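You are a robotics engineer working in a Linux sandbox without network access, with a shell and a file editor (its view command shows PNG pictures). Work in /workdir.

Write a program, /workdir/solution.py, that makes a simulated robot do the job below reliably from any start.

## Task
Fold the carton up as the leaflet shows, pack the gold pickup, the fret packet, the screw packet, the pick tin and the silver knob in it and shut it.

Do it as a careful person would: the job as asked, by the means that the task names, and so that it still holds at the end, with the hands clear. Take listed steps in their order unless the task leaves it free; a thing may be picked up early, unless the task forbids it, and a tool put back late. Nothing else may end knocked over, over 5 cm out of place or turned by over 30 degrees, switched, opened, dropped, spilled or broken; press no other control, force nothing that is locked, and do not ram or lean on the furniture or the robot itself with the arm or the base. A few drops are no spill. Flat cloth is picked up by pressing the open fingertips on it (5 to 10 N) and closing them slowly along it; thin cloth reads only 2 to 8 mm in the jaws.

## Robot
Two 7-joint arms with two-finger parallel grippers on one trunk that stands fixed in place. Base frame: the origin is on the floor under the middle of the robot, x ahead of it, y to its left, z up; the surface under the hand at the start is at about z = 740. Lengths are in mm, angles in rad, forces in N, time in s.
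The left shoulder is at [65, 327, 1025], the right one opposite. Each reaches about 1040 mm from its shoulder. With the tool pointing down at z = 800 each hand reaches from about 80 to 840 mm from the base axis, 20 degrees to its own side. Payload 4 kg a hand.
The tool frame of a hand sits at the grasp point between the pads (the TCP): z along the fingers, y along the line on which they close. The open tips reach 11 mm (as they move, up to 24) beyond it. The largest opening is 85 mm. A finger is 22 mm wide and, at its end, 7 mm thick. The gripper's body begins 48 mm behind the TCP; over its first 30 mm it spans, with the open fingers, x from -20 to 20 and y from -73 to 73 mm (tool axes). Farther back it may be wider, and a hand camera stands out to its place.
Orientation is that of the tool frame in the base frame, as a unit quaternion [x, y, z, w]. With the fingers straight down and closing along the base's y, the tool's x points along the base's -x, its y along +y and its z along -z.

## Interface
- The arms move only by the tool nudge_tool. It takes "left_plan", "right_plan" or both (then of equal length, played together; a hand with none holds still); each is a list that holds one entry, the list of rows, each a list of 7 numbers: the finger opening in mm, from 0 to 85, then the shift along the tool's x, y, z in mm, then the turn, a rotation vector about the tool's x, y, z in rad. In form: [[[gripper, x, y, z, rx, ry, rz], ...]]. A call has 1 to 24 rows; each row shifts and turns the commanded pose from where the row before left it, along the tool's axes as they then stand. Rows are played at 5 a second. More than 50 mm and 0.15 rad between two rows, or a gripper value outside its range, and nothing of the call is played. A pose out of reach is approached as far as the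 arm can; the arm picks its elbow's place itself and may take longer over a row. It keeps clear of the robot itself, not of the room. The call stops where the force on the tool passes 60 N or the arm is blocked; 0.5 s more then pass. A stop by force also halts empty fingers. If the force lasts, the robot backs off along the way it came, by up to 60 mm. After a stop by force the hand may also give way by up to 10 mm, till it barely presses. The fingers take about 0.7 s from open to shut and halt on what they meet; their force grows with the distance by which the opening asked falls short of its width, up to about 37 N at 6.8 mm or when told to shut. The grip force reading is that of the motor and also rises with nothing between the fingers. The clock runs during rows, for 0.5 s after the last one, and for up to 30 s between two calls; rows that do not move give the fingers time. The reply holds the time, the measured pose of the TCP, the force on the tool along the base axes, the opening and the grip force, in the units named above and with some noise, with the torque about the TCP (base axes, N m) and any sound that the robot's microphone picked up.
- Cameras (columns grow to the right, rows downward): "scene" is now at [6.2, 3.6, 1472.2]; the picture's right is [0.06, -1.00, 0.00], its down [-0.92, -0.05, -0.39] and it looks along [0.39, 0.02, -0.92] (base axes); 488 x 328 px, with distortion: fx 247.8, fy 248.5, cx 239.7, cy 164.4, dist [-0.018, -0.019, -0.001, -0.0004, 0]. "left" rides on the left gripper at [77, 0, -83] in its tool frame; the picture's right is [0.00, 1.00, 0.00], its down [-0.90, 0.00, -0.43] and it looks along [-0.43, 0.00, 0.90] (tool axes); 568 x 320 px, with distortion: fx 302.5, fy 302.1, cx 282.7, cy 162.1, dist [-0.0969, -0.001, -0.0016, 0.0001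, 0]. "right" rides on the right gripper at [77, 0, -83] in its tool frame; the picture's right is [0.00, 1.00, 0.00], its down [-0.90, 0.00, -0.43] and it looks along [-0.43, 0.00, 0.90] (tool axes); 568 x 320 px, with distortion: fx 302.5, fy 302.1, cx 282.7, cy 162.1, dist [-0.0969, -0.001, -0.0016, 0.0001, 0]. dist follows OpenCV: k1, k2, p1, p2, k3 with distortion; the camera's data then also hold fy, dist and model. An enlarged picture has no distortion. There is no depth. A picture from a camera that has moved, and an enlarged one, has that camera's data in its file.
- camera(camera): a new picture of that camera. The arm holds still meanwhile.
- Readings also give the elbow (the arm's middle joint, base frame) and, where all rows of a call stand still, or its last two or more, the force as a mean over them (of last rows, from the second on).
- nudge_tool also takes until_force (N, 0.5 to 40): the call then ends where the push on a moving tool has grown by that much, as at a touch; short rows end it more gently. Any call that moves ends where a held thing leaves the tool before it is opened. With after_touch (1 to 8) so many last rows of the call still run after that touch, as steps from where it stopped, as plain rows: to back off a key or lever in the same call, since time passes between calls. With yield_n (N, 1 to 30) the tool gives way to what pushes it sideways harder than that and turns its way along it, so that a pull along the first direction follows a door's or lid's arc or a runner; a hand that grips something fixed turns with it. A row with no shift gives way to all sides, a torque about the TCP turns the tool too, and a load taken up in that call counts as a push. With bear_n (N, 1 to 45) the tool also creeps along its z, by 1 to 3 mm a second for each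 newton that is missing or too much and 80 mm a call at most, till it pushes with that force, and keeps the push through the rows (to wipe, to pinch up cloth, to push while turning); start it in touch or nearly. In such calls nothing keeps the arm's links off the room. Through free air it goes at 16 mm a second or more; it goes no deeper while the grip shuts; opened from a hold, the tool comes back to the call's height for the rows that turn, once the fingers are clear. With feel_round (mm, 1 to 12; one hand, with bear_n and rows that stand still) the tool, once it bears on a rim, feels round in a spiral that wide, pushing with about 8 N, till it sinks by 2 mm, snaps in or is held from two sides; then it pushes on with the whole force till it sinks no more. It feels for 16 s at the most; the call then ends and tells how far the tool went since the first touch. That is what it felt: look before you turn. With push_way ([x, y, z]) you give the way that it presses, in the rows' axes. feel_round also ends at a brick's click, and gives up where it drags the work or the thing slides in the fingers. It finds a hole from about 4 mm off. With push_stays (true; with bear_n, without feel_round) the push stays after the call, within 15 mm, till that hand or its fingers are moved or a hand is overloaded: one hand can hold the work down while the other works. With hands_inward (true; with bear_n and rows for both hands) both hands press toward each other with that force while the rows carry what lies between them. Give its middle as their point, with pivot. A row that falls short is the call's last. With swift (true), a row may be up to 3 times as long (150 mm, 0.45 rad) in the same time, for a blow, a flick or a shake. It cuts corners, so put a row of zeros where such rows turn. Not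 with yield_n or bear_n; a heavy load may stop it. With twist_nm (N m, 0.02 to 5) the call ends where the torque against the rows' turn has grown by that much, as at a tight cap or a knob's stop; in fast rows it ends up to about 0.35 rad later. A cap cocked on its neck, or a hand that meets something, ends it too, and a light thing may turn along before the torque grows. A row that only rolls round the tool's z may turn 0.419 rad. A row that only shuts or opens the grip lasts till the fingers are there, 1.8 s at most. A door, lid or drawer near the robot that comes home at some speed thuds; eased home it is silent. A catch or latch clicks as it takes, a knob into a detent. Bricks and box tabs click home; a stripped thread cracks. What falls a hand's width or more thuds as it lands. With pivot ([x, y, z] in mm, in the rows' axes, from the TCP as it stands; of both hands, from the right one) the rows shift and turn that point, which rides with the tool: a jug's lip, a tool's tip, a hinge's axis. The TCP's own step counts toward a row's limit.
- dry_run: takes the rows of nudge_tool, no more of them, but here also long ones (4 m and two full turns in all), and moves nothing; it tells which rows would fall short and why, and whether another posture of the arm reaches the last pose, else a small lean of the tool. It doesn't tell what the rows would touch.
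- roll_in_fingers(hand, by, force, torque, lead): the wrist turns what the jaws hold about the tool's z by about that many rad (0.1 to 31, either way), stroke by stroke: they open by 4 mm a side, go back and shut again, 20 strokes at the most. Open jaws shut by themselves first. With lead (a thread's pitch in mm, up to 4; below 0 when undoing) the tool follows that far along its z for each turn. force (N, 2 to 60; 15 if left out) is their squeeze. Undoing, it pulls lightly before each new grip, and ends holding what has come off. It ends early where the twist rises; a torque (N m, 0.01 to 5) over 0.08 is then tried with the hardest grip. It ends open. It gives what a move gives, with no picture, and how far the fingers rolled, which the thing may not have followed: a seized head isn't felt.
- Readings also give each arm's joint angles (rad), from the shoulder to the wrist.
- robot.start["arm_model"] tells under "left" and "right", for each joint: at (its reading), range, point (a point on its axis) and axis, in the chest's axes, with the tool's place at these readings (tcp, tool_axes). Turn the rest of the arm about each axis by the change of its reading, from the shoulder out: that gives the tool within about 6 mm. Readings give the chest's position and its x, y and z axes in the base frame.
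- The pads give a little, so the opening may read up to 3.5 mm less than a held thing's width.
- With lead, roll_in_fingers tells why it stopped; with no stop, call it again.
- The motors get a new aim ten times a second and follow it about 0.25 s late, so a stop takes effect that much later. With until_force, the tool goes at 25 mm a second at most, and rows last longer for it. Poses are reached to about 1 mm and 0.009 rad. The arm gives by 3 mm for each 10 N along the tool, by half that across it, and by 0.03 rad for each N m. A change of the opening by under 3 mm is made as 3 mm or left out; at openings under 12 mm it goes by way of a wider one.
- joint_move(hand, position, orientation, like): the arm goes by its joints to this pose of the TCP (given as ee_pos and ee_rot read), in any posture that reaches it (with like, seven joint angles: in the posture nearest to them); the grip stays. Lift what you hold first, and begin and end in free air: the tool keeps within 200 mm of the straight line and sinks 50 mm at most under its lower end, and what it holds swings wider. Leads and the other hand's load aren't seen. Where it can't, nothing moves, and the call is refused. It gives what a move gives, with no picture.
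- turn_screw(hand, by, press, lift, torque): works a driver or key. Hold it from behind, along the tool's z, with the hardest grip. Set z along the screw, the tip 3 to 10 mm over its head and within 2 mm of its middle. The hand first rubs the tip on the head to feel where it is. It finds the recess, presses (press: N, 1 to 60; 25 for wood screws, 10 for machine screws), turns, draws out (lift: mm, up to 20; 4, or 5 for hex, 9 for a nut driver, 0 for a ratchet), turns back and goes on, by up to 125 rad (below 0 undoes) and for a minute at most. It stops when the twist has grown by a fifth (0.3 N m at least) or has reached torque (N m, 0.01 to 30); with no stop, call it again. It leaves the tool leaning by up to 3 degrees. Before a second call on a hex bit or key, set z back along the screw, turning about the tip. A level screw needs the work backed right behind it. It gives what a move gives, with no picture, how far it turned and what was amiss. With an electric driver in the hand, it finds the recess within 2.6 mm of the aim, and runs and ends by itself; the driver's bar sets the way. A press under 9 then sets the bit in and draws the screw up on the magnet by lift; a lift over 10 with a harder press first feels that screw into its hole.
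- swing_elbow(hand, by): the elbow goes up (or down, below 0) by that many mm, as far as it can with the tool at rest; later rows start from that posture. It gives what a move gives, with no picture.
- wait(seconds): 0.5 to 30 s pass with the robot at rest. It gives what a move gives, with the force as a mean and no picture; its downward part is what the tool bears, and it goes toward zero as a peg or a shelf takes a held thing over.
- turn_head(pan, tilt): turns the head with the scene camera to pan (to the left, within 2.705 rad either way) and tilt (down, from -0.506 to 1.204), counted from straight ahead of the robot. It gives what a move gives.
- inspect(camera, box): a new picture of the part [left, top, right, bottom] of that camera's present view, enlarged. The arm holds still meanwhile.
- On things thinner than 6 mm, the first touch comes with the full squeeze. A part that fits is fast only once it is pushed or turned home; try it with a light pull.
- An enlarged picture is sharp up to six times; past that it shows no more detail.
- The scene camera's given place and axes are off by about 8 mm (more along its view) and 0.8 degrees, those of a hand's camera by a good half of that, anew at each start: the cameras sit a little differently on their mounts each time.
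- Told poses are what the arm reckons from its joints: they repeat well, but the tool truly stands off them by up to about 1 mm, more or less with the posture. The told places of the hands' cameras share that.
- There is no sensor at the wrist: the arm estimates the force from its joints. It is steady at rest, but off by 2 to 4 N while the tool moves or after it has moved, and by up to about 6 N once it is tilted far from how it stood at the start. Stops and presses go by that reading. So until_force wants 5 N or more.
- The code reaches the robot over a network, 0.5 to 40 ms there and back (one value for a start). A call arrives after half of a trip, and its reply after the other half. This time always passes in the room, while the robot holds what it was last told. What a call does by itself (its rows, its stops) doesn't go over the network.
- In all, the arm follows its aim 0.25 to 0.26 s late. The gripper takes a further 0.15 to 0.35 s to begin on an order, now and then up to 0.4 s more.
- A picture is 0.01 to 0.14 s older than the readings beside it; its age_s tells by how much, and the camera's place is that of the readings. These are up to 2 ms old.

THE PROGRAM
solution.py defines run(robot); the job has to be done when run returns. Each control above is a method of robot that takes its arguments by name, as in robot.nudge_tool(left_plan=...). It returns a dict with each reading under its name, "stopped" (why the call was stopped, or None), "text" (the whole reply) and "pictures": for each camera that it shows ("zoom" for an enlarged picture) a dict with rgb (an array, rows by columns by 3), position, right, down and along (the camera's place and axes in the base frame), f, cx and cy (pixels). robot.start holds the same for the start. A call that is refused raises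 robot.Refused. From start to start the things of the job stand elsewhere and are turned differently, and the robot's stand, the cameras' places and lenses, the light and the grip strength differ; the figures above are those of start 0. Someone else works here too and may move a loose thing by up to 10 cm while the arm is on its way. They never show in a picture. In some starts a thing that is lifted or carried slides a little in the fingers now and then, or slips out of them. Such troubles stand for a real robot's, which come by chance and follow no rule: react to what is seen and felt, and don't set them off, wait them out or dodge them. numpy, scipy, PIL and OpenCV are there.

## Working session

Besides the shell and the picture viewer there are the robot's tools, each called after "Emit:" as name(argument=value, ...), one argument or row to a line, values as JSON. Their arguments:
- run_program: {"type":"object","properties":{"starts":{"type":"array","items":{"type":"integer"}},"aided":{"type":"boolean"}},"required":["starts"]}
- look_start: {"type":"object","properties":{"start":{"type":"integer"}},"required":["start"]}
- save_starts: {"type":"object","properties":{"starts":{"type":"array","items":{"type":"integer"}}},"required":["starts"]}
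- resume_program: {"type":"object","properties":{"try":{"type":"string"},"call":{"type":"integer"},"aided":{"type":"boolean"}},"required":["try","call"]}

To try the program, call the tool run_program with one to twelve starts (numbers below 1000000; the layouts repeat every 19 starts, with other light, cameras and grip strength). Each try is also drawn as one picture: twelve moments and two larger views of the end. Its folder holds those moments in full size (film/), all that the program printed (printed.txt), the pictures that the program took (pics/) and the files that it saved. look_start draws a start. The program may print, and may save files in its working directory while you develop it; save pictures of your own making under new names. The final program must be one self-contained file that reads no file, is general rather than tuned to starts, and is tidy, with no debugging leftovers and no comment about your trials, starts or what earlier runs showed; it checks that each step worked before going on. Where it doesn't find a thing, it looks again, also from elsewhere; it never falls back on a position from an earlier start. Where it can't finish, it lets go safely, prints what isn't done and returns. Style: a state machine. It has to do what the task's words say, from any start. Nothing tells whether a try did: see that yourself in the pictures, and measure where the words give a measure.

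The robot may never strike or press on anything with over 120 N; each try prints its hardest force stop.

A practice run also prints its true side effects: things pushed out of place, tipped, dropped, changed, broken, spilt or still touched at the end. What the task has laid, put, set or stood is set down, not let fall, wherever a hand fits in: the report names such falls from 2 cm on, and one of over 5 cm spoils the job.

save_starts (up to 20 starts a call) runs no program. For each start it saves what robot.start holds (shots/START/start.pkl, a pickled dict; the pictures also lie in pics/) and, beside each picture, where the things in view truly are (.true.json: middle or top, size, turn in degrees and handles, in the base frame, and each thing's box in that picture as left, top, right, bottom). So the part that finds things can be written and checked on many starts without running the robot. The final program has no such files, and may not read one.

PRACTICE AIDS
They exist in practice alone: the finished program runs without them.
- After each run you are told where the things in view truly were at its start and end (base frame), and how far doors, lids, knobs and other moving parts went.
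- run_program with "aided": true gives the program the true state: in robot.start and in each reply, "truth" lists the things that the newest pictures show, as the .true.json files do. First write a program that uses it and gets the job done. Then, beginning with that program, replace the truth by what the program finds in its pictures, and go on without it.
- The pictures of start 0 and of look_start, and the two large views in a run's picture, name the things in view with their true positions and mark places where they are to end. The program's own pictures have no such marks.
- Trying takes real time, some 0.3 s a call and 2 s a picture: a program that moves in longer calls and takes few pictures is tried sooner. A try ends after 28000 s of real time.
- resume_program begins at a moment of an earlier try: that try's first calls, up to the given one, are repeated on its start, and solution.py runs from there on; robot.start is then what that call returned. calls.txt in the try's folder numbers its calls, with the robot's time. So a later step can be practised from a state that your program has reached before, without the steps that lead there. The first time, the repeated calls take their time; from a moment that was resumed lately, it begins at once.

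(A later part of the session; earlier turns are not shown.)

Emit:
run_program(
  starts=[14,9,0,4,13,12],
  aided=true,
)

```text
start 14: the program ran to its end; ended at 655 s after 341 calls; force stops 0; side effects: none; picture: runs/052_start14/film.png
truly, at the start (base frame, mm): carton middle [511.0, 166.0, 741.0], turned -82.0 degrees; gold pickup middle [638.0, -194.0, 751.0], turned -97.0 degrees; carton inside top [512.0, 167.0, 743.0], turned -82.0 degrees; fret packet middle [576.0, -67.0, 749.0], turned 77.0 degrees; screw packet middle [324.0, -63.0, 750.0], turned -50.0 degrees; pick tin middle [418.0, -87.0, 748.0], turned 30.0 degrees; silver knob middle [441.0, -157.0, 750.0], turned 164.0 degrees; carton left side middle [492.0, 290.0, 741.0], turned to 0.0 degrees (shut 90.0, open 0.0); carton front wall middle [419.0, 153.0, 741.0], turned to -0.0 degrees (shut 90.0, open 0.0); carton back wall middle [602.0, 180.0, 741.0], turned to -0.0 degrees (shut 90.0, open 0.0); carton wall top middle [392.0, 149.0, 741.0], turned to -0.0 degrees (shut 90.0, open 0.0); carton left front ear middle [399.0, 276.0, 741.0], turned to -0.0 degrees (shut 90.0, open 0.0); carton left back ear middle [584.0, 303.0, 741.0], turned to 0.0 degrees (shut 90.0, open 0.0); carton inner wall middle [366.0, 145.0, 741.0], turned to 0.0 degrees (shut 90.0, open 0.0); carton right side middle [529.0, 43.0, 741.0], turned to 0.0 degrees (shut 90.0, open 0.0); carton lid middle [689.0, 193.0, 741.0], turned to -0.0 degrees (shut 90.0, open 0.0)
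truly, at the end (base frame, mm): carton middle [398.0, 169.0, 742.0], turned -92.0 degrees; gold pickup middle [638.0, -194.0, 751.0], turned -97.0 degrees; carton inside top [400.0, 169.0, 743.0], turned -92.0 degrees; fret packet middle [576.0, -67.0, 749.0], turned 77.0 degrees; screw packet middle [324.0, -63.0, 750.0], turned -50.0 degrees; pick tin middle [418.0, -87.0, 748.0], turned 30.0 degrees; silver knob middle [441.0, -157.0, 750.0], turned 164.0 degrees; carton left side middle [402.0, 271.0, 765.0], turned to 89.0 degrees (shut 90.0, open 0.0); carton right side middle [395.0, 67.0, 765.0], turned to 89.0 degrees (shut 90.0, open 0.0); carton left front ear middle [335.0, 244.0, 766.0], turned to 89.6 degrees (shut 90.0, open 0.0); carton left back ear middle [464.0, 242.0, 765.0], turned to 97.3 degrees (shut 90.0, open 0.0); carton right back ear middle [459.0, 91.0, 765.0], turned to 96.1 degrees (shut 90.0, open 0.0); carton right front ear middle [330.0, 99.0, 766.0], turned to 89.6 degrees (shut 90.0, open 0.0); carton wall top middle [332.0, 171.0, 789.0], turned to 86.5 degrees (shut 90.0, open 0.0); carton inner wall middle [336.0, 171.0, 766.0], turned to 92.6 degrees (shut 90.0, open 0.0); carton left lid wing middle [585.0, 258.0, 759.0], turned to 95.8 degrees (shut 90.0, open 0.0)
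truly, parts that move: carton left side turns from 90 (shut) to 0 (open) degrees: 0 at the start, 0 to 145.8 on the way, 89 at the end; carton front wall turns from 90 (shut) to 0 (open) degrees: -0 at the start, -0.1 to 95.5 on the way, 89.4 at the end; carton back wall turns from 90 (shut) to 0 (open) degrees: -0 at the start, -0.1 to 0.2 on the way, -0.1 at the end; carton wall top turns from 90 (shut) to 0 (open) degrees: -0 at the start, -0 to 88.3 on the way, 86.5 at the end; carton left front ear turns from 90 (shut) to 0 (open) degrees: -0 at the start, -27 to 151.4 on the way, 89.6 at the end; carton left back ear turns from 90 (shut) to 0 (open) degrees: 0 at the start, -27 to 166 on the way, 97.3 at the end; carton inner wall turns from 90 (shut) to 0 (open) degrees: 0 at the start, 0 to 110 on the way, 92.6 at the end; carton right side turns from 90 (shut) to 0 (open) degrees: 0 at the start, 0 to 144.5 on the way, 89 at the end
Gave up: creasing the right wing failed 6 times. Not done: crease_lid, raise_lid, pack, check_packing, shut.
1128s IW=93 LBE=97 LFE=90 LW=96 LS=89 RBE=96 RFE=90 RS=89 WT=86 {'creasing the right side': 1, 'creasing the right wing': 6}

start 9: the program ran to its end; ended at 618 s after 322 calls; force stops 0; side effects: none; picture: runs/052_start9/film.png
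truly, at the start (base frame, mm): carton middle [400.0, 131.0, 741.0], turned -69.0 degrees; gold pickup middle [499.0, -292.0, 751.0], turned 4.0 degrees; carton inside top [402.0, 132.0, 743.0], turned -69.0 degrees; fret packet middle [347.0, -146.0, 749.0], turned -157.0 degrees; screw packet middle [484.0, -117.0, 750.0], turned -26.0 degrees; pick tin middle [348.0, -243.0, 748.0], turned 36.0 degrees; silver knob middle [512.0, -184.0, 750.0], turned -5.0 degrees; carton back wall middle [487.0, 165.0, 741.0], turned to -0.0 degrees (shut 90.0, open 0.0); carton right back ear middle [531.0, 48.0, 741.0], turned to 0.0 degrees (shut 90.0, open 0.0); carton lid middle [569.0, 196.0, 741.0], turned to -0.0 degrees (shut 90.0, open 0.0); carton right lid wing middle [612.0, 90.0, 741.0], turned to 0.0 degrees (shut 90.0, open 0.0); carton right side middle [445.0, 15.0, 741.0], turned to 0.0 degrees (shut 90.0, open 0.0); carton lid flap middle [646.0, 226.0, 741.0], turned to 0.0 degrees (shut 90.0, open 0.0); carton left back ear middle [442.0, 281.0, 741.0], turned to 0.0 degrees (shut 90.0, open 0.0); carton left lid wing middle [530.0, 304.0, 741.0], turned to 0.0 degrees (shut 90.0, open 0.0); thumbwheel post middle [440.0, -394.0, 760.0], turned -90.0 degrees
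truly, at the end (base frame, mm): carton middle [391.0, 170.0, 741.0], turned -89.0 degrees; carton inside top [393.0, 170.0, 743.0], turned -89.0 degrees; screw packet middle [368.0, 117.0, 753.0], turned 0.0 degrees; silver knob middle [355.0, 222.0, 753.0], turned 13.0 degrees; carton left lid wing middle [394.0, 266.0, 772.0], turned to 94.1 degrees (shut 90.0, open 0.0); carton left side middle [390.0, 272.0, 765.0], turned to 89.0 degrees (shut 90.0, open 0.0); carton right lid wing middle [396.0, 74.0, 772.0], turned to 93.0 degrees (shut 90.0, open 0.0); carton right side middle [392.0, 68.0, 765.0], turned to 89.0 degrees (shut 90.0, open 0.0); carton left back ear middle [454.0, 246.0, 765.0], turned to 93.5 degrees (shut 90.0, open 0.0); carton right back ear middle [456.0, 96.0, 765.0], turned to 93.5 degrees (shut 90.0, open 0.0); carton right front ear middle [326.0, 97.0, 766.0], turned to 89.6 degrees (shut 90.0, open 0.0); carton lid middle [398.0, 170.0, 789.0], turned to 91.6 degrees (shut 90.0, open 0.0); carton wall top middle [325.0, 170.0, 789.0], turned to 84.7 degrees (shut 90.0, open 0.0); carton lid flap middle [333.0, 170.0, 771.0], turned to 88.0 degrees (shut 90.0, open 0.0); carton inner wall middle [329.0, 170.0, 766.0], turned to 94.4 degrees (shut 90.0, open 0.0); carton back wall middle [461.0, 171.0, 765.0], turned to 87.8 degrees (shut 90.0, open 0.0)
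truly, parts that move: carton back wall turns from 90 (shut) to 0 (open) degrees: -0 at the start, -0.1 to 90.7 on the way, 87.8 at the end; carton right back ear turns from 90 (shut) to 0 (open) degrees: 0 at the start, -21.9 to 160.7 on the way, 93.5 at the end; carton lid turns from 90 (shut) to 0 (open) degrees: -0 at the start, -1.3 to 91.6 on the way, 91.6 at the end; carton right lid wing turns from 90 (shut) to 0 (open) degrees: 0 at the start, 0 to 159.1 on the way, 93 at the end; carton right side turns from 90 (shut) to 0 (open) degrees: 0 at the start, 0 to 143.9 on the way, 89 at the end; carton lid flap turns from 90 (shut) to 0 (open) degrees: 0 at the start, 0 to 107.3 on the way, 88 at the end; carton left back ear turns from 90 (shut) to 0 (open) degrees: 0 at the start, -27.9 to 164.3 on the way, 93.5 at the end; carton left lid wing turns from 90 (shut) to 0 (open) degrees: 0 at the start, 0 to 164.2 on the way, 94.1 at the end
1072s LBE=94 LW=94 LS=89 L=92 RBE=94 RFE=90 RW=93 RS=89 WT=85 {}

start 0: the program ran to its end; ended at 629 s after 280 calls; force stops 0; side effects: none; picture: runs/052_start0/film.png
truly, at the start (base frame, mm): carton middle [385.0, 260.0, 741.0], turned -110.0 degrees; gold pickup middle [607.0, -20.0, 751.0], turned 160.0 degrees; carton inside top [386.0, 259.0, 743.0], turned -110.0 degrees; fret packet middle [343.0, -54.0, 749.0], turned -101.0 degrees; screw packet middle [458.0, -96.0, 750.0], turned 148.0 degrees; pick tin middle [441.0, 31.0, 748.0], turned -151.0 degrees; silver knob middle [373.0, 57.0, 750.0], turned -70.0 degrees; carton left side middle [428.0, 377.0, 741.0], turned to 0.0 degrees (shut 90.0, open 0.0); amber volume knob middle [420.0, -225.0, 748.0], turned -90.0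 degrees; thumbwheel post middle [490.0, -244.0, 760.0], turned -90.0 degrees; carton left back ear middle [515.0, 345.0, 741.0], turned to 0.0 degrees (shut 90.0, open 0.0); carton back wall middle [472.0, 228.0, 741.0], turned to -0.0 degrees (shut 90.0, open 0.0); carton right lid wing middle [517.0, 89.0, 741.0], turned to 0.0 degrees (shut 90.0, open 0.0); carton left front ear middle [339.0, 410.0, 741.0], turned to -0.0 degrees (shut 90.0, open 0.0); carton right back ear middle [428.0, 111.0, 741.0], turned to 0.0 degrees (shut 90.0, open 0.0); carton front wall middle [298.0, 292.0, 741.0], turned to -0.0 degrees (shut 90.0, open 0.0)
truly, at the end (base frame, mm): carton middle [400.0, 198.0, 742.0], turned -91.0 degrees; gold pickup middle [607.0, -20.0, 751.0], turned 160.0 degrees; carton inside top [402.0, 198.0, 743.0], turned -91.0 degrees; fret packet middle [343.0, -54.0, 749.0], turned -101.0 degrees; screw packet middle [458.0, -96.0, 750.0], turned 148.0 degrees; pick tin middle [441.0, 31.0, 748.0], turned -151.0 degrees; silver knob middle [373.0, 57.0, 750.0], turned -70.0 degrees; carton left side middle [403.0, 300.0, 765.0], turned to 89.1 degrees (shut 90.0, open 0.0); carton right side middle [398.0, 96.0, 765.0], turned to 89.1 degrees (shut 90.0, open 0.0); carton left back ear middle [465.0, 272.0, 765.0], turned to 94.8 degrees (shut 90.0, open 0.0); carton left front ear middle [336.0, 272.0, 765.0], turned to 89.6 degrees (shut 90.0, open 0.0); amber volume knob middle [420.0, -225.0, 748.0], turned -90.0 degrees; carton right back ear middle [462.0, 121.0, 765.0], turned to 93.6 degrees (shut 90.0, open 0.0); thumbwheel post middle [490.0, -244.0, 760.0], turned -90.0 degrees; carton wall top middle [334.0, 199.0, 789.0], turned to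 88.9 degrees (shut 90.0, open 0.0); knurled switch nut middle [350.0, -270.0, 743.0], turned -90.0 degrees
truly, parts that move: carton left side turns from 90 (shut) to 0 (open) degrees: 0 at the start, 0 to 142.4 on the way, 89.1 at the end; carton left back ear turns from 90 (shut) to 0 (open) degrees: 0 at the start, -17.8 to 161.4 on the way, 94.8 at the end; carton back wall turns from 90 (shut) to 0 (open) degrees: -0 at the start, -0.1 to 0.3 on the way, -0.1 at the end; carton right lid wing turns from 90 (shut) to 0 (open) degrees: 0 at the start, 0 to 164.6 on the way, 96.5 at the end; carton left front ear turns from 90 (shut) to 0 (open) degrees: -0 at the start, -17.8 to 148.8 on the way, 89.6 at the end; carton right back ear turns from 90 (shut) to 0 (open) degrees: 0 at the start, -17.5 to 160.3 on the way, 93.6 at the end; carton front wall turns from 90 (shut) to 0 (open) degrees: -0 at the start, -0.1 to 95.2 on the way, 89.4 at the end; carton inner wall turns from 90 (shut) to 0 (open) degrees: -0 at the start, -0.9 to 100.7 on the way, 90.2 at the end
Gave up: creasing the right wing failed 6 times. Not done: crease_lid, raise_lid, pack, check_packing, shut.
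1000s LBE=95 LFE=90 LS=89 RBE=94 RFE=90 RS=89 WT=89 {'raising the front wall': 1, 'creasing the right wing': 6}

start 4: the program ran to its end; ended at 791 s after 440 calls; force stops 0; side effects: none; picture: runs/052_start4/film.png
truly, at the start (base frame, mm): carton middle [620.0, 238.0, 741.0], turned -166.0 degrees; gold pickup middle [837.0, 38.0, 751.0], turned 25.0 degrees; carton inside top [620.0, 237.0, 743.0], turned -166.0 degrees; fret packet middle [737.0, -211.0, 749.0], turned -107.0 degrees; screw packet middle [570.0, -92.0, 750.0], turned 135.0 degrees; pick tin middle [823.0, -101.0, 748.0], turned -120.0 degrees; silver knob middle [619.0, -148.0, 750.0], turned -55.0 degrees; carton right side middle [498.0, 208.0, 741.0], turned to 0.0 degrees (shut 90.0, open 0.0); carton right front ear middle [476.0, 300.0, 741.0], turned to -0.0 degrees (shut 90.0, open 0.0); carton right back ear middle [521.0, 119.0, 741.0], turned to 0.0 degrees (shut 90.0, open 0.0); carton right lid wing middle [553.0, 33.0, 741.0], turned to 0.0 degrees (shut 90.0, open 0.0); carton front wall middle [597.0, 328.0, 741.0], turned to -0.0 degrees (shut 90.0, open 0.0); carton back wall middle [642.0, 148.0, 741.0], turned to -0.0 degrees (shut 90.0, open 0.0); carton lid flap middle [683.0, -17.0, 741.0], turned to 0.0 degrees (shut 90.0, open 0.0); carton wall top middle [591.0, 354.0, 741.0], turned to -0.0 degrees (shut 90.0, open 0.0); carton inner wall middle [585.0, 380.0, 741.0], turned to 0.0 degrees (shut 90.0, open 0.0)
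truly, at the end (base frame, mm): carton middle [398.0, 175.0, 741.0], turned -86.0 degrees; gold pickup middle [838.0, 38.0, 751.0], turned 24.0 degrees; carton inside top [400.0, 175.0, 743.0], turned -86.0 degrees; fret packet middle [737.0, -211.0, 749.0], turned -107.0 degrees; screw packet middle [379.0, 119.0, 753.0], turned -177.0 degrees; pick tin middle [823.0, -101.0, 748.0], turned -120.0 degrees; silver knob middle [362.0, 225.0, 753.0], turned -38.0 degrees; amber volume knob middle [845.0, -251.0, 748.0], turned -45.0 degrees; knurled switch nut middle [827.0, -332.0, 743.0], turned -45.0 degrees; thumbwheel post middle [908.0, -215.0, 760.0], turned -45.0 degrees; black tone knob middle [885.0, -291.0, 748.0], turned -45.0 degrees; thumbwheel post middle [939.0, -246.0, 760.0], turned -45.0 degrees; amber volume knob middle [924.0, -330.0, 748.0], turned -45.0 degrees; switch tip middle [884.0, -389.0, 749.0], turned -45.0 degrees; knurled gold stud middle [970.0, -277.0, 756.0], turned -45.0 degrees; care case middle [407.0, 583.0, 756.0], turned -45.0 degrees
truly, parts that move: carton right side turns from 90 (shut) to 0 (open) degrees: 0 at the start, 0 to 143.6 on the way, 88.9 at the end; carton right front ear turns from 90 (shut) to 0 (open) degrees: -0 at the start, -21 to 154.2 on the way, 89.6 at the end; carton right back ear turns from 90 (shut) to 0 (open) degrees: 0 at the start, -21 to 162.4 on the way, 95 at the end; carton right lid wing turns from 90 (shut) to 0 (open) degrees: 0 at the start, 0 to 156.5 on the way, 89.8 at the end; carton front wall turns from 90 (shut) to 0 (open) degrees: -0 at the start, -0 to 95.2 on the way, 89.4 at the end; carton back wall turns from 90 (shut) to 0 (open) degrees: -0 at the start, -0.1 to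 44.8 on the way, 44.4 at the end; carton lid flap turns from 90 (shut) to 0 (open) degrees: 0 at the start, 0 to 92.8 on the way, 45.8 at the end; carton wall top turns from 90 (shut) to 0 (open) degrees: -0 at the start, -0 to 83.6 on the way, 81.9 at the end
pack: the fret packet is no longer where it was seen
pack: the fret packet is no longer where it was seen
pack: the fret packet is no longer where it was seen
pack: the fret packet is no longer where it was seen
pack: the fret packet is no longer where it was seen
pack: the fret packet is no longer where it was seen
pack: the fret packet is no longer where it was seen
pack: the fret packet is no longer where it was seen
pack: the fret packet is no longer where it was seen
Gave up: recovering in pack failed 8 times. Not done: pack, check_packing, shut.
1332s  {'taking the fret packet': 8, 'recovering in pack': 8}

start 13: the program ran to its end; ended at 1185 s after 629 calls; force stops 1, the hardest at 60 N; side effects: none; picture: runs/052_start13/film.png
truly, at the start (base frame, mm): carton middle [514.0, 103.0, 741.0], turned -39.0 degrees; gold pickup middle [610.0, -132.0, 751.0], turned 9.0 degrees; carton inside top [515.0, 104.0, 743.0], turned -39.0 degrees; fret packet middle [696.0, -16.0, 749.0], turned -71.0 degrees; screw packet middle [847.0, -117.0, 750.0], turned -176.0 degrees; pick tin middle [799.0, 61.0, 748.0], turned 49.0 degrees; silver knob middle [810.0, -52.0, 750.0], turned 28.0 degrees; carton back wall middle [572.0, 175.0, 741.0], turned to -0.0 degrees (shut 90.0, open 0.0); carton left back ear middle [474.0, 253.0, 741.0], turned to 0.0 degrees (shut 90.0, open 0.0); carton left side middle [416.0, 181.0, 741.0], turned to 0.0 degrees (shut 90.0, open 0.0);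 carton right front ear middle [553.0, -49.0, 741.0], turned to -0.0 degrees (shut 90.0, open 0.0); carton lid middle [627.0, 244.0, 741.0], turned to -0.0 degrees (shut 90.0, open 0.0); carton left lid wing middle [539.0, 318.0, 741.0], turned to 0.0 degrees (shut 90.0, open 0.0); carton front wall middle [456.0, 30.0, 741.0], turned to -0.0 degrees (shut 90.0, open 0.0); carton left front ear middle [357.0, 107.0, 741.0], turned to -0.0 degrees (shut 90.0, open 0.0); carton inner wall middle [423.0, -11.0, 741.0], turned to -0.0 degrees (shut 90.0, open 0.0)
truly, at the end (base frame, mm): carton middle [402.0, 175.0, 741.0], turned -88.0 degrees; gold pickup middle [418.0, 234.0, 754.0], turned 92.0 degrees; carton inside top [404.0, 175.0, 743.0], turned -88.0 degrees; fret packet middle [415.0, 179.0, 752.0], turned 2.0 degrees; screw packet middle [380.0, 121.0, 753.0], turned -178.0 degrees; pick tin middle [433.0, 123.0, 751.0], turned 67.0 degrees; carton left lid wing middle [402.0, 271.0, 771.0], turned to 94.1 degrees (shut 90.0, open 0.0); carton left side middle [398.0, 277.0, 765.0], turned to 89.1 degrees (shut 90.0, open 0.0); carton right side middle [406.0, 74.0, 765.0], turned to 89.2 degrees (shut 90.0, open 0.0); carton right lid wing middle [409.0, 81.0, 771.0], turned to 97.7 degrees (shut 90.0, open 0.0); carton left back ear middle [463.0, 253.0, 765.0], turned to 93.3 degrees (shut 90.0, open 0.0); care case middle [407.0, 583.0, 756.0], turned -45.0 degrees; carton right front ear middle [339.0, 100.0, 765.0], turned to 89.6 degrees (shut 90.0, open 0.0); carton right back ear middle [469.0, 102.0, 765.0], turned to 93.3 degrees (shut 90.0, open 0.0); carton lid middle [409.0, 176.0, 789.0], turned to 92.0 degrees (shut 90.0, open 0.0); carton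 wall top middle [336.0, 173.0, 789.0], turned to 88.8 degrees (shut 90.0, open 0.0)
truly, parts that move: carton back wall turns from 90 (shut) to 0 (open) degrees: -0 at the start, -0.1 to 90.8 on the way, 87.8 at the end; carton left back ear turns from 90 (shut) to 0 (open) degrees: 0 at the start, -24.4 to 164.8 on the way, 93.3 at the end; carton left side turns from 90 (shut) to 0 (open) degrees: 0 at the start, 0 to 144.8 on the way, 89.1 at the end; carton right front ear turns from 90 (shut) to 0 (open) degrees: -0 at the start, -26.7 to 153 on the way, 89.6 at the end; carton lid turns from 90 (shut) to 0 (open) degrees: -0 at the start, -1.6 to 92 on the way, 92 at the end; carton left lid wing turns from 90 (shut) to 0 (open) degrees: 0 at the start, 0 to 163.5 on the way, 94.1 at the end; carton front wall turns from 90 (shut) to 0 (open) degrees: -0 at the start, -0.1 to 94.4 on the way, 89.4 at the end; carton left front ear turns from 90 (shut) to 0 (open) degrees: -0 at the start, -24.4 to 153.7 on the way, 89.6 at the end
fold_sides: stopped in row 2 (left hand): the force on the tool passed its limit at 60 N (the readings are from after the stop)
1815s LBE=93 LW=94 LS=89 L=92 RBE=93 RFE=90 RW=98 RS=89 {'creasing the right side': 5, 'creasing the right wing': 1, 'taking the fret packet': 1, 'taking the silver knob': 1, 'taking the screw packet': 1, 'taking the pick tin': 1}

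start 12: the program ran to its end; ended at 573 s after 242 calls; force stops 0; side effects: none; picture: runs/052_start12/film.png
truly, at the start (base frame, mm): carton middle [421.0, -4.0, 741.0], turned -108.0 degrees; gold pickup middle [458.0, -215.0, 751.0], turned 95.0 degrees; carton inside top [423.0, -4.0, 743.0], turned -108.0 degrees; fret packet middle [477.0, -323.0, 749.0], turned 134.0 degrees; screw packet middle [338.0, -339.0, 750.0], turned 138.0 degrees; pick tin middle [567.0, -275.0, 748.0], turned 76.0 degrees; silver knob middle [522.0, -189.0, 750.0], turned 17.0 degrees; thumbwheel post middle [490.0, -444.0, 760.0], turned -90.0 degrees; thumbwheel post middle [490.0, -488.0, 760.0], turned -90.0 degrees; amber volume knob middle [420.0, -425.0, 748.0], turned -90.0 degrees; knurled gold stud middle [490.0, -532.0, 756.0], turned -90.0 degrees; carton left side middle [460.0, 115.0, 741.0], turned to 0.0 degrees (shut 90.0, open 0.0); black tone knob middle [420.0, -481.0, 748.0], turned -90.0 degrees; saddle bridge middle [560.0, -510.0, 746.0], turned 0.0 degrees; carton left back ear middle [548.0, 87.0, 741.0], turned to 0.0 degrees (shut 90.0, open 0.0); carton back wall middle [510.0, -32.0, 741.0], turned to -0.0 degrees (shut 90.0, open 0.0)
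truly, at the end (base frame, mm): carton middle [398.0, 174.0, 742.0], turned -91.0 degrees; gold pickup middle [458.0, -215.0, 751.0], turned 95.0 degrees; carton inside top [400.0, 174.0, 743.0], turned -91.0 degrees; fret packet middle [477.0, -323.0, 749.0], turned 134.0 degrees; screw packet middle [338.0, -339.0, 750.0], turned 138.0 degrees; pick tin middle [567.0, -275.0, 748.0], turned 76.0 degrees; silver knob middle [522.0, -189.0, 750.0], turned 17.0 degrees; carton left side middle [401.0, 276.0, 765.0], turned to 89.4 degrees (shut 90.0, open 0.0); carton right side middle [395.0, 72.0, 765.0], turned to 89.1 degrees (shut 90.0, open 0.0); carton left front ear middle [334.0, 248.0, 765.0], turned to 89.6 degrees (shut 90.0, open 0.0); carton left back ear middle [464.0, 248.0, 765.0], turned to 94.3 degrees (shut 90.0, open 0.0); carton right back ear middle [459.0, 97.0, 765.0], turned to 94.8 degrees (shut 90.0, open 0.0); carton right front ear middle [330.0, 103.0, 765.0], turned to 89.6 degrees (shut 90.0, open 0.0); carton wall top middle [332.0, 176.0, 789.0], turned to 88.6 degrees (shut 90.0, open 0.0); carton inner wall middle [336.0, 176.0, 766.0], turned to 90.5 degrees (shut 90.0, open 0.0); carton left lid wing middle [583.0, 264.0, 759.0], turned to 97.6 degrees (shut 90.0, open 0.0)
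truly, parts that move: carton left side turns from 90 (shut) to 0 (open) degrees: 0 at the start, 0 to 146.9 on the way, 89.4 at the end; carton left back ear turns from 90 (shut) to 0 (open) degrees: 0 at the start, -28.9 to 161.9 on the way, 94.3 at the end; carton back wall turns from 90 (shut) to 0 (open) degrees: -0 at the start, -0.1 to 0.3 on the way, -0.1 at the end; carton right side turns from 90 (shut) to 0 (open) degrees: 0.1 at the start, 0 to 144.2 on the way, 89.1 at the end; carton right back ear turns from 90 (shut) to 0 (open) degrees: 0.2 at the start, -22.6 to 161.6 on the way, 94.8 at the end; carton left front ear turns from 90 (shut) to 0 (open) degrees: -0 at the start, -29 to 152.3 on the way, 89.6 at the end; carton front wall turns from 90 (shut) to 0 (open) degrees: 0 at the start, -0.1 to 94.6 on the way, 89.4 at the end; carton right front ear turns from 90 (shut) to 0 (open) degrees: 0 at the start, -22.6 to 149 on the way, 89.6 at the end
Gave up: creasing the right wing failed 6 times. Not done: crease_lid, raise_lid, pack, check_packing, shut.
902s IW=90 LBE=94 LFE=90 LW=98 LS=89 RBE=95 RFE=90 RS=89 WT=89 {'raising the front wall': 1, 'creasing the right wing': 6}
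```

```bash
cd /workdir; ls; wc -l src/*.py; ls runs | tail -20; ./lg 052_start14 | grep -E "BAD|HITCH|STOP|==" | head -60
```

```text
__pycache__
bak
build.sh
dev
lg
pics
runs
shots
solution.py
src
start0
tmp
  215 src/a_base.py
   77 src/b_carton.py
  252 src/c_vision.py
  121 src/d_items.py
  154 src/e_moves.py
  242 src/f_plan.py
  622 src/g_job.py
 1683 total
043_start9
044_start9
045_start0
045_start13
045_start14
045_start4
045_start5
045_start9
046_start9
047_start9
048_start9
049_start9
050_start5
051_start5
052_start0
052_start12
052_start13
052_start14
052_start4
052_start9
== survey call 0 t=0
== place_blank call 13 t=15
== place_blank call 26 t=33
== place_blank call 37 t=51
== place_blank call 48 t=68
== place_blank call 59 t=84
== place_blank call 70 t=99
== place_blank call 81 t=116
== place_blank call 92 t=133
== place_blank call 103 t=151
== place_blank call 114 t=168
== place_blank call 125 t=183
== place_blank call 136 t=199
== place_blank call 147 t=215
== place_blank call 158 t=231
== calibrate call 167 t=238
== fold_sides call 177 t=257
== fold_sides call 185 t=282
== fold_sides call 194 t=311
      RS 15/0 BAD
== fold_sides call 203 t=339
== fold_ears call 205 t=342
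== fold_ears call 210 t=359
== fold_ears call 216 t=378
== fold_ears call 221 t=391
== fold_ears call 226 t=404
== raise_front call 228 t=406
== raise_front call 236 t=424
== lock_front call 238 t=428
   STOP 243 roll_front:1516 < lock_front:1543 stopped in row 23 (right hand): the held thing left the tool; 
== lock_front call 250 t=453
== place_box call 252 t=457
== place_box call 265 t=474
== crease_lid call 274 t=483
== crease_lid call 283 t=510
== crease_lid call 292 t=535
== crease_lid call 301 t=558
== crease_lid call 310 t=581
== crease_lid call 319 t=604
== crease_lid call 328 t=627
== crease_lid call 337 t=651
```

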